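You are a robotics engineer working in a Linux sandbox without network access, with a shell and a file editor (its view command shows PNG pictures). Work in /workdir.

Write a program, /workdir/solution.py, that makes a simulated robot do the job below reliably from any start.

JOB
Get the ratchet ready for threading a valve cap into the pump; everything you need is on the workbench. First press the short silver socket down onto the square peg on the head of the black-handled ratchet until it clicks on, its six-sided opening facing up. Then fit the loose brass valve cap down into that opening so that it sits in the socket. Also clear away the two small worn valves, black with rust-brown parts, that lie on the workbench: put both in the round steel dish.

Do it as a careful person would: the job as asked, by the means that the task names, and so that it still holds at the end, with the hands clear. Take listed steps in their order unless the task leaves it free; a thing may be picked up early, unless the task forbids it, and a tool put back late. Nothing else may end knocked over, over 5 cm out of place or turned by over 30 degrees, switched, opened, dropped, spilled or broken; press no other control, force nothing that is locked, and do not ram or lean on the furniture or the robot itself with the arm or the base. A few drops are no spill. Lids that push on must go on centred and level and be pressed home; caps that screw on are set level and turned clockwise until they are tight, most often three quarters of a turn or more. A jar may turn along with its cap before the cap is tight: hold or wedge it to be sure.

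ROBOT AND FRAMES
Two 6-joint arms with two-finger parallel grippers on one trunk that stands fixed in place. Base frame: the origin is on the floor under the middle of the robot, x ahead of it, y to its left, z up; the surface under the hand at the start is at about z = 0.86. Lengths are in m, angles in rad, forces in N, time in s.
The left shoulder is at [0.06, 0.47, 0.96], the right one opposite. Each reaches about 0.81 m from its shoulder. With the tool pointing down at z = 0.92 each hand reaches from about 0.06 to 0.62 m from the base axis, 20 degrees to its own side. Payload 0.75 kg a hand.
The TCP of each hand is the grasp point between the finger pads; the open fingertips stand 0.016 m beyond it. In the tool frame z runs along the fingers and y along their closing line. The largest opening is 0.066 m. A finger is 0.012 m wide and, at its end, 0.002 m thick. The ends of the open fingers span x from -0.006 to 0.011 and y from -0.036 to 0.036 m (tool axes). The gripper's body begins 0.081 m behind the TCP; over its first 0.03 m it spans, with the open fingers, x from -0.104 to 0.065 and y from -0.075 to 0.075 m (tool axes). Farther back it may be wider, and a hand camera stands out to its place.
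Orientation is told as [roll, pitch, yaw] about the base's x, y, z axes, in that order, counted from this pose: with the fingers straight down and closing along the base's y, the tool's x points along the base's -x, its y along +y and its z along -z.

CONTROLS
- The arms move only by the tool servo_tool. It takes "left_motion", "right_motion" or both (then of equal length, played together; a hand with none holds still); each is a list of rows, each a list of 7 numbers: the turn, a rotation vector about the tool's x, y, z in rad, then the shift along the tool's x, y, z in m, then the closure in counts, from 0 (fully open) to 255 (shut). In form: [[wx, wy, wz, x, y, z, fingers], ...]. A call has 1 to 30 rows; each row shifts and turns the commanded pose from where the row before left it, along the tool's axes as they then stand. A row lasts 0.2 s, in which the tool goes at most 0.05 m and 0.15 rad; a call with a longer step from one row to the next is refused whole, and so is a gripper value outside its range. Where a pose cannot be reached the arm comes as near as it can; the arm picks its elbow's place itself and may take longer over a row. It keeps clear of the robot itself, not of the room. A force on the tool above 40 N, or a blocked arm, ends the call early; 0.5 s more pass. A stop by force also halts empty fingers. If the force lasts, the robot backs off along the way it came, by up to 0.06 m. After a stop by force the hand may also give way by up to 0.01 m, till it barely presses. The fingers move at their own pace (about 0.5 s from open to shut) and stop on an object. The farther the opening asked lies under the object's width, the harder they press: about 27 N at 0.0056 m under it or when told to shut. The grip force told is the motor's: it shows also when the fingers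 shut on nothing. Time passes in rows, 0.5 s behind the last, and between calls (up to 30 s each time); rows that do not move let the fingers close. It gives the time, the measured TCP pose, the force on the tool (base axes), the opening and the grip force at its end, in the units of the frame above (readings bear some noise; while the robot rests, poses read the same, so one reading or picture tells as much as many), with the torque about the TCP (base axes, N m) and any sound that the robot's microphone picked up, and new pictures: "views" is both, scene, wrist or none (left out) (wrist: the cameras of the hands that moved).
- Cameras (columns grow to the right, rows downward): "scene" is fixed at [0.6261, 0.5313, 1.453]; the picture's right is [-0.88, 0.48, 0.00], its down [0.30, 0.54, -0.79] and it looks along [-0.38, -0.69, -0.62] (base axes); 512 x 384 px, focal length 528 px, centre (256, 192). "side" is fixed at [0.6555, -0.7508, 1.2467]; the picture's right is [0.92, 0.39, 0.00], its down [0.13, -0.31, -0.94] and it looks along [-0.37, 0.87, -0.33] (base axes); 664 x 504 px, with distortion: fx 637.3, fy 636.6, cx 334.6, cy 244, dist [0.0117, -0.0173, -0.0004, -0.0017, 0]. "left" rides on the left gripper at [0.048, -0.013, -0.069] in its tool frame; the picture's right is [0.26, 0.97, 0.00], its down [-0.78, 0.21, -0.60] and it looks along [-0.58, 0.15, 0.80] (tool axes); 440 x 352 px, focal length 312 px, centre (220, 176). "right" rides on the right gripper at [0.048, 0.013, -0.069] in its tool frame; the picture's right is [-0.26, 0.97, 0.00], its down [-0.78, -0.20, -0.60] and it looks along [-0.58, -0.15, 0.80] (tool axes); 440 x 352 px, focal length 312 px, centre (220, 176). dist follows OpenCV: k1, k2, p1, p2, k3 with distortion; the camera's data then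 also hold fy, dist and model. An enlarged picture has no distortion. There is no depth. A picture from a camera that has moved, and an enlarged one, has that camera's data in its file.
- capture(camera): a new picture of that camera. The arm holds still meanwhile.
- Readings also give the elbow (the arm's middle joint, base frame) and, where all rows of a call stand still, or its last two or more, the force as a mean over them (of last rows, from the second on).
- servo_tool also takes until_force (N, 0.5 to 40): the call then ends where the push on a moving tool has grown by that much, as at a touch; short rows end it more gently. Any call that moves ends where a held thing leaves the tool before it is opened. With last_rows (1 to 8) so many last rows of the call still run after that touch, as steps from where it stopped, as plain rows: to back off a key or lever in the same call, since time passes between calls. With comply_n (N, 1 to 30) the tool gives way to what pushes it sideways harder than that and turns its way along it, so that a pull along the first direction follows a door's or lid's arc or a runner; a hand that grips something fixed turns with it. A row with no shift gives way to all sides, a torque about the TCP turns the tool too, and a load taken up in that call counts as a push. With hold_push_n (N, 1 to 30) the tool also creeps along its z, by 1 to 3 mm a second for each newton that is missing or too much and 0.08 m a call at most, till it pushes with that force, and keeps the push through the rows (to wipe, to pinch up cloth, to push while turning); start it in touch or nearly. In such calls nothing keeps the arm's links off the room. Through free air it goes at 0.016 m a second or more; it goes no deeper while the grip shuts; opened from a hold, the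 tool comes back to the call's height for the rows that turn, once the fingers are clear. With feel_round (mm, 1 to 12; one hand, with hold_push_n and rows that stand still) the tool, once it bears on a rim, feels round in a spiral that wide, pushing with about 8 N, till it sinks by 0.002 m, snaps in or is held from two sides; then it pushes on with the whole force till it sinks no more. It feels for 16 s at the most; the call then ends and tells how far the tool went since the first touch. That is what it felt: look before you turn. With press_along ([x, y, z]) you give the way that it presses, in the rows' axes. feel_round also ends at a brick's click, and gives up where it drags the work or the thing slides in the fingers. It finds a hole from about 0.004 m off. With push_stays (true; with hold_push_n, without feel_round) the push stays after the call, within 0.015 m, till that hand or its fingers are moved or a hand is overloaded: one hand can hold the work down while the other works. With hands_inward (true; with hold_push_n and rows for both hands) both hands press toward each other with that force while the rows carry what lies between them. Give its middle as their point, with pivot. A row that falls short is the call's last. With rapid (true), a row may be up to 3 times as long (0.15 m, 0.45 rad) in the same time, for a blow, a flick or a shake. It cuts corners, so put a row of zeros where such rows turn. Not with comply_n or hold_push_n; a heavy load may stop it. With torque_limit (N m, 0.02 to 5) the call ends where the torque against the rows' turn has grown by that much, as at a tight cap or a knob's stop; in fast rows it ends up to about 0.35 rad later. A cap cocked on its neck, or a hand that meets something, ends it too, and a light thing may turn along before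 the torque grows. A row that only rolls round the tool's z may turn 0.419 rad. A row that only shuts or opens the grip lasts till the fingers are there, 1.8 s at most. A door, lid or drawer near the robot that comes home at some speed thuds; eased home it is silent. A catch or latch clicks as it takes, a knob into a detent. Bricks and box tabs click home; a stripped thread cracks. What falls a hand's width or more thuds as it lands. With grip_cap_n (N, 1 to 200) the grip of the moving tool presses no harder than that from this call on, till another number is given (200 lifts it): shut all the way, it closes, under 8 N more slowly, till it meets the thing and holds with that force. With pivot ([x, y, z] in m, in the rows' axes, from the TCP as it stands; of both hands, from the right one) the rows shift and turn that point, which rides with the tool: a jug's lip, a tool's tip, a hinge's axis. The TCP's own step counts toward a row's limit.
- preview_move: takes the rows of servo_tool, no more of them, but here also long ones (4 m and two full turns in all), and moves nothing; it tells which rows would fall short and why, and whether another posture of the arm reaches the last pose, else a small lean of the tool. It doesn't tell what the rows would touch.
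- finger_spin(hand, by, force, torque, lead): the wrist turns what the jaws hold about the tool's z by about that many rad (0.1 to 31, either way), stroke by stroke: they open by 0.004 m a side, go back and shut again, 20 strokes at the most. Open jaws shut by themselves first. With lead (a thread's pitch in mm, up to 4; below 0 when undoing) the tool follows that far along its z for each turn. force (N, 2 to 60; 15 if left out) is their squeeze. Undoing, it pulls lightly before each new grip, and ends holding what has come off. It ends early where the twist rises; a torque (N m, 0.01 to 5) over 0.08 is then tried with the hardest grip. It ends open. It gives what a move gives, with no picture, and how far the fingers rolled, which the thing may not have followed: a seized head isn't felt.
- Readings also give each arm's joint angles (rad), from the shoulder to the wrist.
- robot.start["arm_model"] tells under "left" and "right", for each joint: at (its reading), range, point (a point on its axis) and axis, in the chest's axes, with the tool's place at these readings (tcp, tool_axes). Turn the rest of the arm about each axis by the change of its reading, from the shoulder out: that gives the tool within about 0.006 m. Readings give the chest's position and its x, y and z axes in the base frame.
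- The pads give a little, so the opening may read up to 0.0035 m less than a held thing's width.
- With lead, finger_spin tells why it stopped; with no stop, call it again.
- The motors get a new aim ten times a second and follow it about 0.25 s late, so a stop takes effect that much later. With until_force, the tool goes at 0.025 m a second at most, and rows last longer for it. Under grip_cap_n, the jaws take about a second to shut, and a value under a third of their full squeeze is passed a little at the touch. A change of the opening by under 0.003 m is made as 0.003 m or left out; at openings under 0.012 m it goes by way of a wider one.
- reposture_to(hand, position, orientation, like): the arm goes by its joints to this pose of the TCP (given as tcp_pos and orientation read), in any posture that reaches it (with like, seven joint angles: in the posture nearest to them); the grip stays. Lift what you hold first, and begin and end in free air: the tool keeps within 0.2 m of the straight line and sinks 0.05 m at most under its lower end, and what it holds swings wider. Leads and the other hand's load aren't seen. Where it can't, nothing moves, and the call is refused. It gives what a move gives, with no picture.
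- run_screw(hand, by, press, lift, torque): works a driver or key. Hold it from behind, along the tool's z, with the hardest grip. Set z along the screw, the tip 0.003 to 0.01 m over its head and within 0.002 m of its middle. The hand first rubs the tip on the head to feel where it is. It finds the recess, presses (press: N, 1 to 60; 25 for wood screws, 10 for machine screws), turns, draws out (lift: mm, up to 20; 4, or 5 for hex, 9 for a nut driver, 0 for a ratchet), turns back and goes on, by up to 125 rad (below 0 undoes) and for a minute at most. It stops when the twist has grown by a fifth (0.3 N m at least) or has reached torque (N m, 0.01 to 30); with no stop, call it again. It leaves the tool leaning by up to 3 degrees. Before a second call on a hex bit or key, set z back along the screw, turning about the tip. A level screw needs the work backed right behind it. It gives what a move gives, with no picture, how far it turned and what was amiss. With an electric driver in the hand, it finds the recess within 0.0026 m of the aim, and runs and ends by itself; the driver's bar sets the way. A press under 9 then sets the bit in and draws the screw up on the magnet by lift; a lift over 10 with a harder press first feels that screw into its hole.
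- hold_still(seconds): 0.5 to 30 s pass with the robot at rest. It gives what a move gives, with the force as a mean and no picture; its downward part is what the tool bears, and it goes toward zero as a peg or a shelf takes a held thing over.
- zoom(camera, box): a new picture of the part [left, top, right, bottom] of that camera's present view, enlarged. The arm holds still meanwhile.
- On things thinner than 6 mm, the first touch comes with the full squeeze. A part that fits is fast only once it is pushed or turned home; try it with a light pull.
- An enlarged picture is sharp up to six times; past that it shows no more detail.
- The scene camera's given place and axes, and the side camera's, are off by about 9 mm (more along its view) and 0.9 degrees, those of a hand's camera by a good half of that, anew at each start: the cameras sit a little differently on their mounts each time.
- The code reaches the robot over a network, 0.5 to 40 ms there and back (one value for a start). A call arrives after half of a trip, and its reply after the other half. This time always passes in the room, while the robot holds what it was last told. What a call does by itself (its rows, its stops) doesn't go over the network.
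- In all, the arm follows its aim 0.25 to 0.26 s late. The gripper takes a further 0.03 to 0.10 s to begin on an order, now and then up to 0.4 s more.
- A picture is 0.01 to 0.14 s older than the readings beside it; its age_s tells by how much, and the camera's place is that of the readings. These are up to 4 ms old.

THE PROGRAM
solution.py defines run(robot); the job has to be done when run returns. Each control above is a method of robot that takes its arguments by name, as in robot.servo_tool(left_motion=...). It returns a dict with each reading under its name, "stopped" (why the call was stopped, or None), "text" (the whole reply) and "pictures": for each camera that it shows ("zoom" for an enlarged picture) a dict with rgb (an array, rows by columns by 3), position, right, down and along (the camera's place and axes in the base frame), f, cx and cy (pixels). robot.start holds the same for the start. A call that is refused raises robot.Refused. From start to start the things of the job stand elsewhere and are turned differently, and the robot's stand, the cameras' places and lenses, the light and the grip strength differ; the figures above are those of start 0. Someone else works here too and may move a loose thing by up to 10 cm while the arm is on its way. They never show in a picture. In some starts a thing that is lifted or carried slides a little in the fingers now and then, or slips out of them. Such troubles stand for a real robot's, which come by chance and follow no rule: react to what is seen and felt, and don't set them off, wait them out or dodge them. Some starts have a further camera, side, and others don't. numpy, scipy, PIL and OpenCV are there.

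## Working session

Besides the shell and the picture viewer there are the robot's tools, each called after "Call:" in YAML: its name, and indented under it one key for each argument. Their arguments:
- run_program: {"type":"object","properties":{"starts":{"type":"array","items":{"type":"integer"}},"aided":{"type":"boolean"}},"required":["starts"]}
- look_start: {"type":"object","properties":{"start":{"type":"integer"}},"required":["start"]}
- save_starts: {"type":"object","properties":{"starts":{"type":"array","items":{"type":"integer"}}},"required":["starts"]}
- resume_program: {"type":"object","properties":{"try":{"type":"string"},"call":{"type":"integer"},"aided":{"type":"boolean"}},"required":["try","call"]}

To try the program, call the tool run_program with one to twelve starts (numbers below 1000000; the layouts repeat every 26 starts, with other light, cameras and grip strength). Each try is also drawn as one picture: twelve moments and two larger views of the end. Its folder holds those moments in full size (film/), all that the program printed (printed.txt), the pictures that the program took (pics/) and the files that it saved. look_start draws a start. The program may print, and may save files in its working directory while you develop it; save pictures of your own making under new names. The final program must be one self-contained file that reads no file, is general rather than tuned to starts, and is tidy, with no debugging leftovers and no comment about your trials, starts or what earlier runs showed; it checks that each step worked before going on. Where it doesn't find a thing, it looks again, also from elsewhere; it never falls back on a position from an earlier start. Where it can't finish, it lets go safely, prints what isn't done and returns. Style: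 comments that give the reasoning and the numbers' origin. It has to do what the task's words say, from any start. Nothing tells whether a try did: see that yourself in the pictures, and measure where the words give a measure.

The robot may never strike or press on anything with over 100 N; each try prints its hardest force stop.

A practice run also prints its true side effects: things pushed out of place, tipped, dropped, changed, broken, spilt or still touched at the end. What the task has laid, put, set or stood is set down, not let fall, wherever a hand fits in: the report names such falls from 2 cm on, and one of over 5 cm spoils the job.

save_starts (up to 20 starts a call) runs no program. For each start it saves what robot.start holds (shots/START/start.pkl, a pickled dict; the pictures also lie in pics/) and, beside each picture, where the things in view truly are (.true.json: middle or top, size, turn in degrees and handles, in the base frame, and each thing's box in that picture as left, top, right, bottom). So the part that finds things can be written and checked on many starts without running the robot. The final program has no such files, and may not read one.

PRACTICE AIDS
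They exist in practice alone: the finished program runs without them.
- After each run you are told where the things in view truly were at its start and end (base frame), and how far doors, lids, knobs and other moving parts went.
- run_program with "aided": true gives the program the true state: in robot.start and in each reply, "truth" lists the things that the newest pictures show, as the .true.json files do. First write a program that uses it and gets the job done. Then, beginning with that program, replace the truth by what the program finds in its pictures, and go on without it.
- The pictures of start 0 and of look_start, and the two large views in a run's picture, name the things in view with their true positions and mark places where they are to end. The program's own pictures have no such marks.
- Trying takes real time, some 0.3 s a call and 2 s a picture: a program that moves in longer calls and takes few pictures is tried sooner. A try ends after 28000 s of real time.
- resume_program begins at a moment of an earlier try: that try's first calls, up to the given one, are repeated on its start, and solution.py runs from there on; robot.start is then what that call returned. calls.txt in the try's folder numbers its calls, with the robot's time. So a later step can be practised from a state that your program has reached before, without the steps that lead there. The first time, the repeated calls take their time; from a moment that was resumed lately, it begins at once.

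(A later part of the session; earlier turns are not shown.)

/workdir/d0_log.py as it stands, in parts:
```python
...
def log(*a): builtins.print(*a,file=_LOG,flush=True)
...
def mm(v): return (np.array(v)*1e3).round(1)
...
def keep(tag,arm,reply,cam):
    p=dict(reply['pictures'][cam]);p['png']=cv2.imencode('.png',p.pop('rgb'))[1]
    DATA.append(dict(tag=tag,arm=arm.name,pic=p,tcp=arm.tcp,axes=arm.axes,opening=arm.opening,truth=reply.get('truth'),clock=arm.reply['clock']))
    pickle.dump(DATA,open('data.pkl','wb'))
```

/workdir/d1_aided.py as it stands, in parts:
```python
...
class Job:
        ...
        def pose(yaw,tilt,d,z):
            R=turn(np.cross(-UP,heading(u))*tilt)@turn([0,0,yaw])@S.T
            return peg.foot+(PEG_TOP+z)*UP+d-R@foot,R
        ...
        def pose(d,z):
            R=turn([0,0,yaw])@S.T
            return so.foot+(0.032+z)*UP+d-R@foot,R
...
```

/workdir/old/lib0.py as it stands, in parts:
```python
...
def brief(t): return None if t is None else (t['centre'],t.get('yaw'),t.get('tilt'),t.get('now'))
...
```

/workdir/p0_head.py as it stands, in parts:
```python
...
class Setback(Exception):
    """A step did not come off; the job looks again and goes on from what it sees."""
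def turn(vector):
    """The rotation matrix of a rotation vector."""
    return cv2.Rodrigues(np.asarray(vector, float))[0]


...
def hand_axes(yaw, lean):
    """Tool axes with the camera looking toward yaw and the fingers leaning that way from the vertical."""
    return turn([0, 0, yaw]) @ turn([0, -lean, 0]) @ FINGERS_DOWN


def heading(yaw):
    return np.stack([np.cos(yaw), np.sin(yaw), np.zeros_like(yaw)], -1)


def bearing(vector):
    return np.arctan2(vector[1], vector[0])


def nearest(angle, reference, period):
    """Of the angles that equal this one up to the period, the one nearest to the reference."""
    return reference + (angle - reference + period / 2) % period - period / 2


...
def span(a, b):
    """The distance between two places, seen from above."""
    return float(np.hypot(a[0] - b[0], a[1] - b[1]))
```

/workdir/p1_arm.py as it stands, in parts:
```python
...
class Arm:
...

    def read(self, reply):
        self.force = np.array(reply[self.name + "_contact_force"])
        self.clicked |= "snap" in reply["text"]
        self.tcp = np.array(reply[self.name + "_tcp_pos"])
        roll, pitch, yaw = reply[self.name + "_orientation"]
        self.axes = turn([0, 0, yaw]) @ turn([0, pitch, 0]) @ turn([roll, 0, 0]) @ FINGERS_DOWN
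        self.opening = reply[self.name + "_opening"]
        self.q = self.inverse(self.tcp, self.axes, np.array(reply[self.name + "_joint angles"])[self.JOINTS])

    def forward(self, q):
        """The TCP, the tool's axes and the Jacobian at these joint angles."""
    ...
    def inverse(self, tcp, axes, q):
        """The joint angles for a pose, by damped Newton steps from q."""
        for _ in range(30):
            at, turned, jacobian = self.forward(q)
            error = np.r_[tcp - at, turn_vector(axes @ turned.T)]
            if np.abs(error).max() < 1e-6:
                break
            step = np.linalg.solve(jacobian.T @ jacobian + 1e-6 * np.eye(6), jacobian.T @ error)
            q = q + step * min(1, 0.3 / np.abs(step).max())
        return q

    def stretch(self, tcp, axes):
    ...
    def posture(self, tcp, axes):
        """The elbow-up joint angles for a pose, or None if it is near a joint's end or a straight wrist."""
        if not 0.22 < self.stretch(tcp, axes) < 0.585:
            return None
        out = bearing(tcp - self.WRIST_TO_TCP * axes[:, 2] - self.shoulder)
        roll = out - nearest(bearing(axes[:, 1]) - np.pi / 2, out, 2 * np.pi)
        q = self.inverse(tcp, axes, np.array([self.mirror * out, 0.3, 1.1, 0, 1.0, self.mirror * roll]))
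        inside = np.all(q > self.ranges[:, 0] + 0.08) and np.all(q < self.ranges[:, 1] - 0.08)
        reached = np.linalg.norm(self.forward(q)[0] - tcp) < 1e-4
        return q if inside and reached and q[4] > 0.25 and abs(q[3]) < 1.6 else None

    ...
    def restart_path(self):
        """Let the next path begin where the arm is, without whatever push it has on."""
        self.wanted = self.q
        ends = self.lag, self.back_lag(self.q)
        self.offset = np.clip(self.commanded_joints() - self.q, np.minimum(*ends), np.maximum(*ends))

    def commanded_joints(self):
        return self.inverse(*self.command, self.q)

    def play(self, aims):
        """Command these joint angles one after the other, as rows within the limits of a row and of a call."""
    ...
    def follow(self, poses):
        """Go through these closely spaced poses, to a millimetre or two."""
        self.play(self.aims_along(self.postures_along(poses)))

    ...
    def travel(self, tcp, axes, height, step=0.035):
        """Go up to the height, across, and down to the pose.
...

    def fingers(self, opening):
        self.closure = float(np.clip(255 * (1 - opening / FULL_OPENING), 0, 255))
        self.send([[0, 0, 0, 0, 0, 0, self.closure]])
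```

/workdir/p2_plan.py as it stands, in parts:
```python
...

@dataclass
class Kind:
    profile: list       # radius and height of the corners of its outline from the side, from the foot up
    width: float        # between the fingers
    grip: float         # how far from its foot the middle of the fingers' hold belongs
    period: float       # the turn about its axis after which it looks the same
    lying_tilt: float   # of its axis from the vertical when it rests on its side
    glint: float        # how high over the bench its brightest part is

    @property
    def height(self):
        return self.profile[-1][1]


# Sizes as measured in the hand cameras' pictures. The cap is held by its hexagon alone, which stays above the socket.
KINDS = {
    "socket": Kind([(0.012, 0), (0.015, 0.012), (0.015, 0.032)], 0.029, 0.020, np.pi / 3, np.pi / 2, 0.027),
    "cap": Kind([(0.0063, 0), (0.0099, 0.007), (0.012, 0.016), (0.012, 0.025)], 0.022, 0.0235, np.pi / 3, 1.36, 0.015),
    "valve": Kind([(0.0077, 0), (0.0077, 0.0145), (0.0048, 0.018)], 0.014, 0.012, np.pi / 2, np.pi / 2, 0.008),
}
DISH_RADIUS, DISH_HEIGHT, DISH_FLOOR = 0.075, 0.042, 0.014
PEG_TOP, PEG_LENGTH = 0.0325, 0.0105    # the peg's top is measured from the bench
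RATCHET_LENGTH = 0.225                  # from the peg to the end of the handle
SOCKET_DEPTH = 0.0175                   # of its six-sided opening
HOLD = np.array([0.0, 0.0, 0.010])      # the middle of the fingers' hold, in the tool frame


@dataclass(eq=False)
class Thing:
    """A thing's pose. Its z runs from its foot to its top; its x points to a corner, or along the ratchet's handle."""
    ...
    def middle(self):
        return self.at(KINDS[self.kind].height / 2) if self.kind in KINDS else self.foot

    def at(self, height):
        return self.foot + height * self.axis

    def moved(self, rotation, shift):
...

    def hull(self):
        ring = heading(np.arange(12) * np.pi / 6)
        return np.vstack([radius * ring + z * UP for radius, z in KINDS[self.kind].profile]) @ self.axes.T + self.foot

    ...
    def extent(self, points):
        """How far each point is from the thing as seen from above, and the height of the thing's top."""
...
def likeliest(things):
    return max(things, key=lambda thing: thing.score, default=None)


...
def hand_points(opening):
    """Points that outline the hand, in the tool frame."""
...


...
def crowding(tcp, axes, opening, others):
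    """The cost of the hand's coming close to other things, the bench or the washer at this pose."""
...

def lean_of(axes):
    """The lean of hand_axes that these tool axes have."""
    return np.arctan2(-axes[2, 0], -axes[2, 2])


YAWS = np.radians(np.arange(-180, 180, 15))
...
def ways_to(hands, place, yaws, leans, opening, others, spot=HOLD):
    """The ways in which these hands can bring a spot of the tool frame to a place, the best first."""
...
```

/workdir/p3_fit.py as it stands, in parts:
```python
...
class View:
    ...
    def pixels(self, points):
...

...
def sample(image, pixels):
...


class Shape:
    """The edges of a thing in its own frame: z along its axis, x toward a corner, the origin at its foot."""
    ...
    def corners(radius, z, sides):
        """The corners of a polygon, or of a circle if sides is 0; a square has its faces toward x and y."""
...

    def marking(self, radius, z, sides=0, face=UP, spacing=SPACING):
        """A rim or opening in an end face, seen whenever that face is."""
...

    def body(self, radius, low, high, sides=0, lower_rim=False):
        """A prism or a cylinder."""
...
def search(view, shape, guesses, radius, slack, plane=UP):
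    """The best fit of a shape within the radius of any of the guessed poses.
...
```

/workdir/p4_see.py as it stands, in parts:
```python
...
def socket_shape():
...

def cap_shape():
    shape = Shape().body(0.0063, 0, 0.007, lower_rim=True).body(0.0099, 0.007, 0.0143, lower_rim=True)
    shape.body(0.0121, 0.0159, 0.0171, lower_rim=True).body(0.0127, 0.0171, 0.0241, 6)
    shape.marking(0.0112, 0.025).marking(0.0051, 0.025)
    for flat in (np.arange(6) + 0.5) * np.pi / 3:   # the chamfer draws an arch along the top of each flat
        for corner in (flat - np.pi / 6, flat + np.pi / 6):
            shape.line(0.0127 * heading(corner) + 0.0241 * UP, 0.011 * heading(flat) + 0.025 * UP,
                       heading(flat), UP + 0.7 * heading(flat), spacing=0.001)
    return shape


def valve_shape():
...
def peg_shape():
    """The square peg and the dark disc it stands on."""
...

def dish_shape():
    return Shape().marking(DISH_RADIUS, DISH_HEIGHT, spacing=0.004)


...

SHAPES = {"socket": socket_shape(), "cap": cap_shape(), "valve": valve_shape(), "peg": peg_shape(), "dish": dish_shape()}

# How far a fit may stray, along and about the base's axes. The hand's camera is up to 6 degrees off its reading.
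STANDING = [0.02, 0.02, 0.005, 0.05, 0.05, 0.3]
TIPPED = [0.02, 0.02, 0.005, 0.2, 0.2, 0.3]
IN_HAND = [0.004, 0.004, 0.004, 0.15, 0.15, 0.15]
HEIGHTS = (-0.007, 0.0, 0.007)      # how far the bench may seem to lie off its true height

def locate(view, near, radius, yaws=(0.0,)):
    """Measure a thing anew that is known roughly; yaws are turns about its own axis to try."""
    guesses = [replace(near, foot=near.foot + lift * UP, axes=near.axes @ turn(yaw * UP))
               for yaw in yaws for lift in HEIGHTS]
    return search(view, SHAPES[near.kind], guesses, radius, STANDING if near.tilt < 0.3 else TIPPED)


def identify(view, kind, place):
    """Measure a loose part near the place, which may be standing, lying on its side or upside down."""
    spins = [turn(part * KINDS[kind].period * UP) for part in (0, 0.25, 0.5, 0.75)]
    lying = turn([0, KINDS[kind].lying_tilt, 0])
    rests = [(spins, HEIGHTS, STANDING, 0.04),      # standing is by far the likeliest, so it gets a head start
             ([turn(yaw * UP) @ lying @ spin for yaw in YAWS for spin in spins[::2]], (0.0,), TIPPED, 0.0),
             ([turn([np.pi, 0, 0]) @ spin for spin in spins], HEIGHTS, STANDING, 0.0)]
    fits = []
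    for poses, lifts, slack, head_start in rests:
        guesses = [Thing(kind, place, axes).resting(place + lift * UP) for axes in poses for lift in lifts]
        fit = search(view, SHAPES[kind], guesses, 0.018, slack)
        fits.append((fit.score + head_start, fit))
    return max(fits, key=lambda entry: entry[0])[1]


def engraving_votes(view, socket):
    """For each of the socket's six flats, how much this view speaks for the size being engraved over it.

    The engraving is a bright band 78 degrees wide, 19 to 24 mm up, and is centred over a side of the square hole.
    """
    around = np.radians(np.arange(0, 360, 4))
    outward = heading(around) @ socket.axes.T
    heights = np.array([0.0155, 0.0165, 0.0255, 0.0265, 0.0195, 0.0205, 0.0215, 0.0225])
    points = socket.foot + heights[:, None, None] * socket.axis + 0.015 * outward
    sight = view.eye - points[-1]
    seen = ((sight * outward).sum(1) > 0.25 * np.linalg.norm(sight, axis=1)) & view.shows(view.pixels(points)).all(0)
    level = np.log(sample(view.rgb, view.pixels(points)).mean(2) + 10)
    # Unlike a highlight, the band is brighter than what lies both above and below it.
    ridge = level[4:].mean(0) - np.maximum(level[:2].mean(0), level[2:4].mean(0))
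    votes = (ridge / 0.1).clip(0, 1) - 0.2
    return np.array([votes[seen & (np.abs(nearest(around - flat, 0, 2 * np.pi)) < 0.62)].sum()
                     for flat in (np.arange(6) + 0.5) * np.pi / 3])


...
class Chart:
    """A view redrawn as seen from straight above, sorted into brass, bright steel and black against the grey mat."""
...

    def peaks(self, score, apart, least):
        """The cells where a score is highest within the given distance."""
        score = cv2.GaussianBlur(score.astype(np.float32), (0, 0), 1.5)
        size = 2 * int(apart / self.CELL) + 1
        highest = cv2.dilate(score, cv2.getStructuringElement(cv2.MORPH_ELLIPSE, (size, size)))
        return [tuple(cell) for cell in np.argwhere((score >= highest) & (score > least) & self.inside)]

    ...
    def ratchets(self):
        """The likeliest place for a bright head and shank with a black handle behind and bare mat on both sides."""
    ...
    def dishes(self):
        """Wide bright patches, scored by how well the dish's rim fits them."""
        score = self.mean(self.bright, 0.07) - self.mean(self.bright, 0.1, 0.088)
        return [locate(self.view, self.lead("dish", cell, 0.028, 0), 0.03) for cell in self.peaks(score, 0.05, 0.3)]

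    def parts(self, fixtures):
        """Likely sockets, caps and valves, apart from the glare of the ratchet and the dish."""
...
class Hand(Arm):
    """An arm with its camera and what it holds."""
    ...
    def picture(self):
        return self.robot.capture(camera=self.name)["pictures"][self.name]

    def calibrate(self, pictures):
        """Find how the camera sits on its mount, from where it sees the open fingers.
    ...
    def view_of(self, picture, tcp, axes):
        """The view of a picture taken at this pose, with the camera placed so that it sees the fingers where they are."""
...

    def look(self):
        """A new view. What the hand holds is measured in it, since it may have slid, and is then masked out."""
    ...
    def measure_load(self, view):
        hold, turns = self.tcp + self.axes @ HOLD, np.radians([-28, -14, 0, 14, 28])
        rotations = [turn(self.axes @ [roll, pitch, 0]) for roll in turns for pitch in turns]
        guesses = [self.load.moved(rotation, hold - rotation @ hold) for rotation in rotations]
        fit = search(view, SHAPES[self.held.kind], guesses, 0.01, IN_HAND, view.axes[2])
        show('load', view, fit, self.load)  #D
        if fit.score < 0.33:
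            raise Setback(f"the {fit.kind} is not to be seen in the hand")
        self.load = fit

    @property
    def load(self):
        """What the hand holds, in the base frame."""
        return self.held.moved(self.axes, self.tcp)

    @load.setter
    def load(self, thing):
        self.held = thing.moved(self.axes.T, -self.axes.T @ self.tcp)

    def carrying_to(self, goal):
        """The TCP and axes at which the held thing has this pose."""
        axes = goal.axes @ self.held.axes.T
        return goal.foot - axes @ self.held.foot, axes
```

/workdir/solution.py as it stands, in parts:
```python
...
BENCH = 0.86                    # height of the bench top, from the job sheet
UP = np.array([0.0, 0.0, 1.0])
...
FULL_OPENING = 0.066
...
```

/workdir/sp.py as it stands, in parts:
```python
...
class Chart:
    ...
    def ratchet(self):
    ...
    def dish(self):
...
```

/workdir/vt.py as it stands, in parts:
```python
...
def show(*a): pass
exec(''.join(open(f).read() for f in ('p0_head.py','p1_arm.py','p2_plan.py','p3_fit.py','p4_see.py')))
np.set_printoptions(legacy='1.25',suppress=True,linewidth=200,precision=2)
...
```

```bash
cd /workdir && python3 - <<'E'
s=open('p1_arm.py').read()
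s=s.replace('''            q = q + step * min(1, 0.3 / np.abs(step).max())
''','''            q = q + step * min(1, 0.3 / np.abs(step).max())
            q[2] = max(q[2], 0.3)       # the elbow is straight at 0.2; past that it would flip
''')
s=s.replace("if not 0.22 < self.stretch(tcp, axes) < 0.585:","if not 0.22 < self.stretch(tcp, axes) < 0.6:")
s=s.replace('''        self.force = np.array(reply[self.name + "_contact_force"])
        self.clicked |= "snap" in reply["text"]
''','''        self.listen(reply)
        self.force = np.array(reply[self.name + "_contact_force"])
''')
s=s.replace('''    def read(self, reply):''','''    def listen(self, reply):
        self.clicked |= "snap" in reply["text"]
        return reply

    def read(self, reply):''')
s=s.replace('''    def fingers(self, opening):''','''    def lower(self, tcp, axes, beyond):
        """Go straight down to the pose and up to so far beyond it, until what is underneath holds the tool back."""
        self.restart_path()
        for height in np.arange(min(self.tcp[2] - tcp[2], 0.04) - 0.004, -beyond - 0.004, -0.004):
            height = max(height, -beyond)
            self.follow([(tcp + (height + step) * UP, axes) for step in (0.002, 0)])
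            if self.tcp[2] - tcp[2] > height + 0.003:
                break

    def press(self, most):
        """Push straight down, a few newtons more each time, until something snaps home or the force is reached.

        Each joint is commanded on by the torque that a downward force puts on it, so the push has no sideways part.
        """
        for _ in range(9):
            if self.clicked or self.force[2] > most:
                break
            self.play([self.commanded_joints() - 0.015 * self.forward(self.q)[2][2]])
            log('    press', mm(self.tcp), self.force, self.clicked)  #D

    def ease(self):
        """Take off whatever push the arm has on."""
        self.restart_path()
        self.follow([(self.tcp, self.axes)])

    def fingers(self, opening):''')
open('p1_arm.py','w').write(s)

s=open('p2_plan.py').read()
old=s[s.index("@dataclass\nclass Way:"):s.index("def lean_of")]
new='''@dataclass
class Way:
    """A pose for a hand, and how awkward it is."""
    hand: "Hand"
    tcp: np.ndarray
    axes: np.ndarray
    cost: float
    goal: Thing = None      # where that brings what the hand holds


def way_at(hand, tcp, axes, opening, others):
    """The pose with its cost, or None if it or the approach from above is out of reach."""
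    twist = nearest(bearing(axes[:, 1]) - np.pi / 2 - bearing(tcp - hand.shoulder), 0, 2 * np.pi)
    stretch = hand.stretch(np.r_[tcp[:2], max(tcp[2], BENCH + 0.08)], axes)
    q = hand.posture(tcp, axes) if abs(twist) < 2.6 and stretch < 0.592 else None
    if q is None:
        return None
    # Best are a slight lean, a hand in line with its arm, and an elbow and a wrist that are not nearly straight.
    strains = [(lean_of(axes) - 0.26) / 0.5, twist, max(0.0, stretch - 0.55) / 0.03, max(0.0, 0.45 - q[4]) / 0.15]
    return Way(hand, tcp, axes, np.square(strains).sum() + crowding(tcp, axes, opening, others))


def cheapest(ways):
    return min(filter(None, ways), key=lambda way: way.cost, default=None)


'''
s=s.replace(old,new)
s=s.rstrip()+'''


def carrying(held, goal):
    """The TCP and axes at which a thing, given in the tool frame, has the pose of the goal."""
    axes = goal.axes @ held.axes.T
    return goal.foot - axes @ held.foot, axes


def delivery(hand, held, goals, others):
    """The best way to bring a held thing to one of the goals, each given with its own cost, or None."""
    best = None
    for cost, goal in sorted(goals, key=lambda entry: entry[0]):
        if best and cost >= best.cost:
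            break
        way = way_at(hand, *carrying(held, goal), KINDS[held.kind].width + RELEASE, others)
        best = cheapest([best, way and replace(way, cost=way.cost + cost, goal=goal)])
    return best


def unrest(part):
    """The cost of letting go of a part turned like this: it should come to rest upright, and without much of a fall."""
    rests = [(0.0, 0), (KINDS[part.kind].lying_tilt, 10), (np.pi, 25)]
    return min(cost + ((part.tilt - tilt) / 0.1) ** 2 for tilt, cost in rests)


'''
s=s.replace('''    def hull(self):''','''    def seen_from(self, tcp, axes):
        """The thing in the frame of a tool at this pose."""
        return self.moved(axes.T, -axes.T @ tcp)

    def turned(self, rotation):
        return replace(self, axes=rotation @ self.axes)

    def hull(self):''')
s=s.replace('''HOLD = np.array''','''SEAT = PEG_TOP - PEG_LENGTH             # the height of the socket's foot when it is on
APPROACH, RELEASE = 0.024, 0.016        # how much wider than a part the fingers open to come round it and to leave it
HOLD = np.array''')
open('p2_plan.py','w').write(s)

s=open('p4_see.py').read()
s=s.replace('''def cap_shape():
    shape = Shape().body(0.0063, 0, 0.007, lower_rim=True).body(0.0099, 0.007, 0.0143, lower_rim=True)
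    shape.body(0.0121, 0.0159, 0.0171, lower_rim=True).body(0.0127, 0.0171, 0.0241, 6)
    shape.marking(0.0112, 0.025).marking(0.0051, 0.025)
''','''def cap_shape(head_only=False):
    shape = Shape().body(0.0127, 0.0171, 0.0241, 6).marking(0.0112, 0.025).marking(0.0051, 0.025)
    if not head_only:
        for radius, low, high in (0.0063, 0, 0.007), (0.0099, 0.007, 0.0143), (0.0121, 0.0159, 0.0171):
            shape.body(radius, low, high, lower_rim=True)
''')
s=s.replace('''def dish_shape():
    return Shape().marking(DISH_RADIUS, DISH_HEIGHT, spacing=0.004)
''','''def dish_shape(close=False):
    """The rim; from close above, where only a third of it shows past the fingers, the floor's edge as well."""
    shape = Shape(0.3 if close else 0.8).marking(DISH_RADIUS, DISH_HEIGHT, spacing=0.004)
    return shape.marking(0.063, DISH_FLOOR, spacing=0.004) if close else shape
''')
s=s.replace('''SHAPES = {"socket": socket_shape(), "cap": cap_shape(), "valve": valve_shape(), "peg": peg_shape(), "dish": dish_shape()}
''','''SHAPES = {"socket": socket_shape(), "cap": cap_shape(), "valve": valve_shape(), "peg": peg_shape(), "dish": dish_shape()}
CAP_HEAD, DISH_CLOSE = cap_shape(head_only=True), dish_shape(close=True)
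# The least score of a fit that is believed; true fits mostly reach 0.45 to 0.75.
SURE = {"socket": 0.35, "cap": 0.42, "valve": 0.5, "peg": 0.42, "dish": 0.34}
''')
old=s[s.index("def locate("):s.index("def identify(")]
new='''def locate(view, near, radius, any_yaw=False, shape=None):
    """Measure a thing anew whose place is known to within the radius."""
    period = KINDS[near.kind].period if near.kind in KINDS else np.pi / 2
    guesses = [replace(near, foot=near.foot + lift * UP, axes=near.axes @ turn(part * period * UP))
               for part in ((0, 0.25, -0.25, 0.5) if any_yaw else (0,)) for lift in HEIGHTS]
    fit = search(view, shape or SHAPES[near.kind], guesses, radius, STANDING if near.tilt < 0.15 else TIPPED)
    show('locate', view, fit, near, shape)  #D
    return fit


def confirm(view, near, radius, any_yaw=False, shape=None):
    """As locate, for a thing that has to be there for the work to go on."""
    fit = locate(view, near, radius, any_yaw, shape)
    if fit.score < SURE[near.kind]:
        raise Setback(f"the {near.kind} is not where it was")
    return fit


'''
s=s.replace(old,new)
s=s.replace('''    def peaks(self, score''','''    def covers(self, place):
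        """Whether the view shows all that lies within 3 cm of the place."""
        around = place + 0.03 * np.vstack([heading(np.arange(8) * np.pi / 4), np.zeros(3)])
        cells = np.round((around - self.places[0, 0])[:, :2] / self.CELL).astype(int)
        return self.known[tuple(cells.clip(0, np.array(self.known.shape) - 1).T)].all()

    def peaks(self, score''')
s=s.replace('''        return [locate(self.view, self.lead("dish", cell, 0.028, 0), 0.03) for cell''','''        return [locate(self.view, self.lead("dish", cell, 0.028, 0), 0.03) for cell''')
s=s.replace('''        return self.robot.capture(camera=self.name)["pictures"][self.name]''','''        reply = self.listen(self.robot.capture(camera=self.name))
        keep(self, reply)  #D
        return reply["pictures"][self.name]''')
old=s[s.index("        show('load'"):]
new='''        show('load', view, fit, self.load)  #D
        self.load = fit if fit.score > SURE[fit.kind] else replace(self.load, score=0.0)

    @property
    def load(self):
        """What the hand holds, in the base frame."""
        return self.held.moved(self.axes, self.tcp)

    @load.setter
    def load(self, thing):
        self.held = thing.seen_from(self.tcp, self.axes)

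    def shut_on(self, kind):
        """Shut the fingers; tell whether their opening then fits a part of this kind, give or take its ribs or corners."""
        self.fingers(0)
        return -0.006 < self.opening - KINDS[kind].width < 0.005

    def release(self):
        self.ease()
        kind, self.held = self.held.kind, None
        self.fingers(KINDS[kind].width + RELEASE)


'''
s=s.replace(old,new)
open('p4_see.py','w').write(s)
E
cat > p5_bench.py <<'E'
# ---------------------------------------------------------------- looking round the bench

class Bench:
    """What is known of the things on the bench, and the moves and looks that keep it up to date."""

    # Posts (x, y to the hand's own side, inward yaw) from which the two hands together see the whole bench.
    # A hand waits at the last one, out of the other's way.
    POSTS = [(0.32, 0.20, 1.4), (0.27, 0.12, 0.0), (0.27, 0.29, 0.0)]
    GAZE = np.array([-0.05, 0.0, 0.095])    # a spot in the tool frame that shows between the open fingers, 0.19 m away

    def __init__(self, robot):
        self.hands = [Hand(robot, "left"), Hand(robot, "right")]
        self.ratchet = self.dish = None
        self.peg = self.socket = self.cap = None    # the bare peg, the socket on it and the cap on that, if seen so
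        self.stored = []                            # the valves in the dish
        self.leads = []                             # what may be loose parts
        self.surveys = 0

    def things(self, *but):
        known = [self.ratchet, self.dish, self.socket, self.cap, *self.stored, *(t for t in self.leads if t.score > 0.3)]
        return [thing for thing in known if thing and thing not in but]

    def move(self, hand, tcp, axes):
        """Go to a pose, no higher than the things on the way call for: what slips out then does not fall far."""
        outline = np.vstack([hand_points(FULL_OPENING), *([hand.held.hull()] if hand.held else [])])
        points = np.vstack([outline @ turned.T for turned in (hand.axes, axes)])
        height = BENCH + PEG_TOP - points[:, 2].min()       # clear of the ratchet and of any loose part, seen or not
        for thing in self.things():
            aside, top = thing.extent(np.linspace(hand.tcp, tcp, 20))
            near = np.hypot(*points[:, :2].T) > aside.min() - 0.025
            height = max(height, top - points[near, 2].min(initial=np.inf))
        margin, step = (0.01, 0.025) if hand.held else (0.025, 0.04)
        hand.travel(tcp, axes, height + margin, step)

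    def post(self, hand, x, y, yaw):
        tcp = np.array([x, -hand.mirror * y, BENCH + 0.27])
        if np.linalg.norm(hand.tcp - tcp) > 0.015:
            self.move(hand, tcp, hand_axes(hand.mirror * yaw, -0.1))
        if hand.closure:
            hand.fingers(FULL_OPENING)

    def park(self, but=None):
        for hand in self.hands:
            if hand is not but:
                self.post(hand, *self.POSTS[-1])

    def survey(self):
        """Look over the whole bench, each time from somewhat different places."""
        nudge = 0.035 * min(self.surveys, 1) * heading(2.4 * self.surveys)
        self.surveys += 1
        charts = []
        for hand in self.hands:
            self.park(but=hand)
            shots = []
            for post in self.POSTS:
                self.post(hand, *(post + nudge))
                shots.append((hand.picture(), hand.tcp, hand.axes))
            hand.calibrate([picture for picture, _, _ in shots])
            charts += [Chart(hand.view_of(*shot)) for shot in shots]
        fixtures, self.leads = [], []
        for chart in charts:
            found = [t for t in chart.ratchets() if t.score > 0.15] + [t for t in chart.dishes() if t.score > SURE["dish"]]
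            fixtures += found
            self.leads += chart.parts(found)
        self.ratchet = likeliest(t for t in fixtures if t.kind == "ratchet") or self.ratchet
        self.dish = likeliest(t for t in fixtures if t.kind == "dish") or self.dish
        log('survey', *[brief(t) for t in [self.ratchet, self.dish] + sorted(self.leads, key=lambda t: -t.score)[:8] if t])  #D

    def inspect(self, place, earlier=(), distance=1.0):
        """A close look at a place, from another side than that of the earlier views."""
        def cost(way):
            turns = [nearest(bearing(way.axes[:, 0]) - bearing(view.eye - place), 0, 2 * np.pi) for view in earlier]
            return way.cost + sum((max(0.0, 2.1 - abs(angle)) / 0.35) ** 2 for angle in turns)

        ways = ways_to(self.hands, place + 0.02 * UP, YAWS, [-0.1, 0.1, 0.3], FULL_OPENING, self.things(), distance * self.GAZE)
        if not ways:
            raise Setback("a place cannot be looked at from close by")
        way = min(ways, key=cost)
        log('inspect', mm(place), way_text(way))  #D
        self.park(but=way.hand)
        self.move(way.hand, way.tcp, way.axes)
        if way.hand.closure:
            way.hand.fingers(FULL_OPENING)
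        return way.hand.look()

    def notice(self, view):
        """Put what a close view shows of the loose parts in place of the older leads there."""
        chart = Chart(view)
        fresh = chart.parts([thing for thing in (self.ratchet, self.dish) if thing])
        self.leads = [lead for lead in self.leads if not chart.covers(lead.foot)] + fresh
        log('  notice', *[brief(t) for t in fresh])  #D
        return fresh

    def in_dish(self, thing):
        return self.dish is not None and span(thing.foot, self.dish.foot) < DISH_RADIUS - 0.005

    def is_loose(self, thing):
        on_ratchet = self.ratchet is not None and self.ratchet.extent(thing.middle[None])[0][0] < 0.004
        return not on_ratchet and not self.in_dish(thing)

    def find(self, kind):
        """Look closely at the leads, the likeliest first and twice at the most, until one proves to be a loose part."""
        looks = []

        def views_of(lead):
            return [view for place, view in looks if span(place, lead.foot) < 0.04]

        def promise(lead):      # from afar, a cap on its side and a valve can be taken for each other
            return lead.score * (1.0 if lead.kind == kind else 0.1 * ({lead.kind, kind} == {"cap", "valve"}))

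        for _ in range(6):
            leads = [lead for lead in self.leads if promise(lead) and self.is_loose(lead) and len(views_of(lead)) < 2]
            if not leads:
                break
            place = (lead := max(leads, key=promise)).foot
            view = self.inspect(place, views_of(lead))
            looks.append((place, view))
            near = likeliest(t for t in self.notice(view) if t.kind == kind and self.is_loose(t) and span(t.foot, place) < 0.06)
            part = near and identify(view, kind, near.foot)
            show('identify', view, part, near) if part else None  #D
            if part and part.score > SURE[kind] and self.is_loose(part):
                self.leads = [lead for lead in self.leads if lead is not near and span(lead.foot, part.middle) > 0.02]
                return part, view
        raise Setback(f"no loose {kind} is to be seen")

    def examine_ratchet(self):
        """See whether the peg is bare or has the socket on it, and whether the cap is in that."""
        if not self.ratchet:
            raise Setback("the ratchet is not to be seen")
        views = []
        while len(views) < 3:
            views.append(view := self.inspect(self.ratchet.foot + 0.015 * UP, views))
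            peg = locate(view, Thing("peg", self.ratchet.foot), 0.045, any_yaw=True)
            socket = locate(view, Thing("socket", self.ratchet.foot + SEAT * UP), 0.045, any_yaw=True)
            # Each shape fits the other thing fairly well, so what was last heard and done has a say.
            lead = peg.score - socket.score + (-0.15 if self.socket else 0.1)
            best = peg if lead > 0 else socket
            if best.score > SURE[best.kind]:
                self.peg, self.socket = (peg, None) if best is peg else (None, socket)
                self.ratchet = replace(self.ratchet, foot=np.r_[best.foot[:2], BENCH])
                self.cap = self.socket and cap_on(view, self.socket)
                self.notice(view)
                return
        raise Setback("the head of the ratchet is not to be seen")

    def examine_dish(self):
        """Measure the dish and count the valves in it."""
        if not self.dish:
            raise Setback("the dish is not to be seen")
        view = self.inspect(self.dish.foot, distance=1.8)
        self.dish = confirm(view, self.dish, 0.045)
        # A lead is placed on the bench; on the dish's floor the same pixels are nearer to the camera.
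        nearer = DISH_FLOOR / (view.eye[2] - BENCH)
        self.stored = [replace(lead, foot=lead.foot + nearer * (view.eye - lead.foot)) for lead in self.notice(view)
                       if lead.kind == "valve" and lead.score > 0.3 and self.in_dish(lead)]
        log('  stored', *[brief(t) for t in self.stored])  #D


E
python3 - <<'E'
s=open('/workdir/p4_see.py').read()
s=s.replace('''def engraving_votes(''','''def cap_on(view, socket):
    """The cap in or on the socket, or None if no brass shows there."""
    ring = np.vstack([radius * heading(np.arange(12) * np.pi / 6) for radius in (0.004, 0.008)])
    top = socket.at(KINDS["socket"].height)
    level = np.log(sample(view.rgb, view.pixels(np.array([top + ring, top + ring + 0.007 * UP]))) + 10)
    red, _, blue = (level - np.median(np.log(view.rgb + 10), axis=(0, 1))).reshape(-1, 3).T
    log('  brass', np.percentile(red - blue, [25, 50, 75]).round(2))  #D
    if np.percentile(red - blue, 75) < 0.2:
        return None
    tilts = [np.zeros(3), *(0.25 * heading(np.arange(6) * np.pi / 3))]
    guesses = [Thing("cap", top - depth * UP, turn(tilt) @ socket.axes @ turn(yaw * UP))
               for depth in (SOCKET_DEPTH, 0.008) for tilt in tilts for yaw in (0, np.pi / 6)]
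    sunk = search(view, CAP_HEAD, guesses, 0.008, [0.003, 0.003, 0.003, 0.15, 0.15, 0.3])
    show('cap_on', view, sunk, guesses[0], CAP_HEAD)  #D
    return sunk if sunk.score > SURE["cap"] else likeliest([sunk, identify(view, "cap", top)])


def engraving_votes(''')
open('/workdir/p4_see.py','w').write(s)
E
```

```text
(no output)
```

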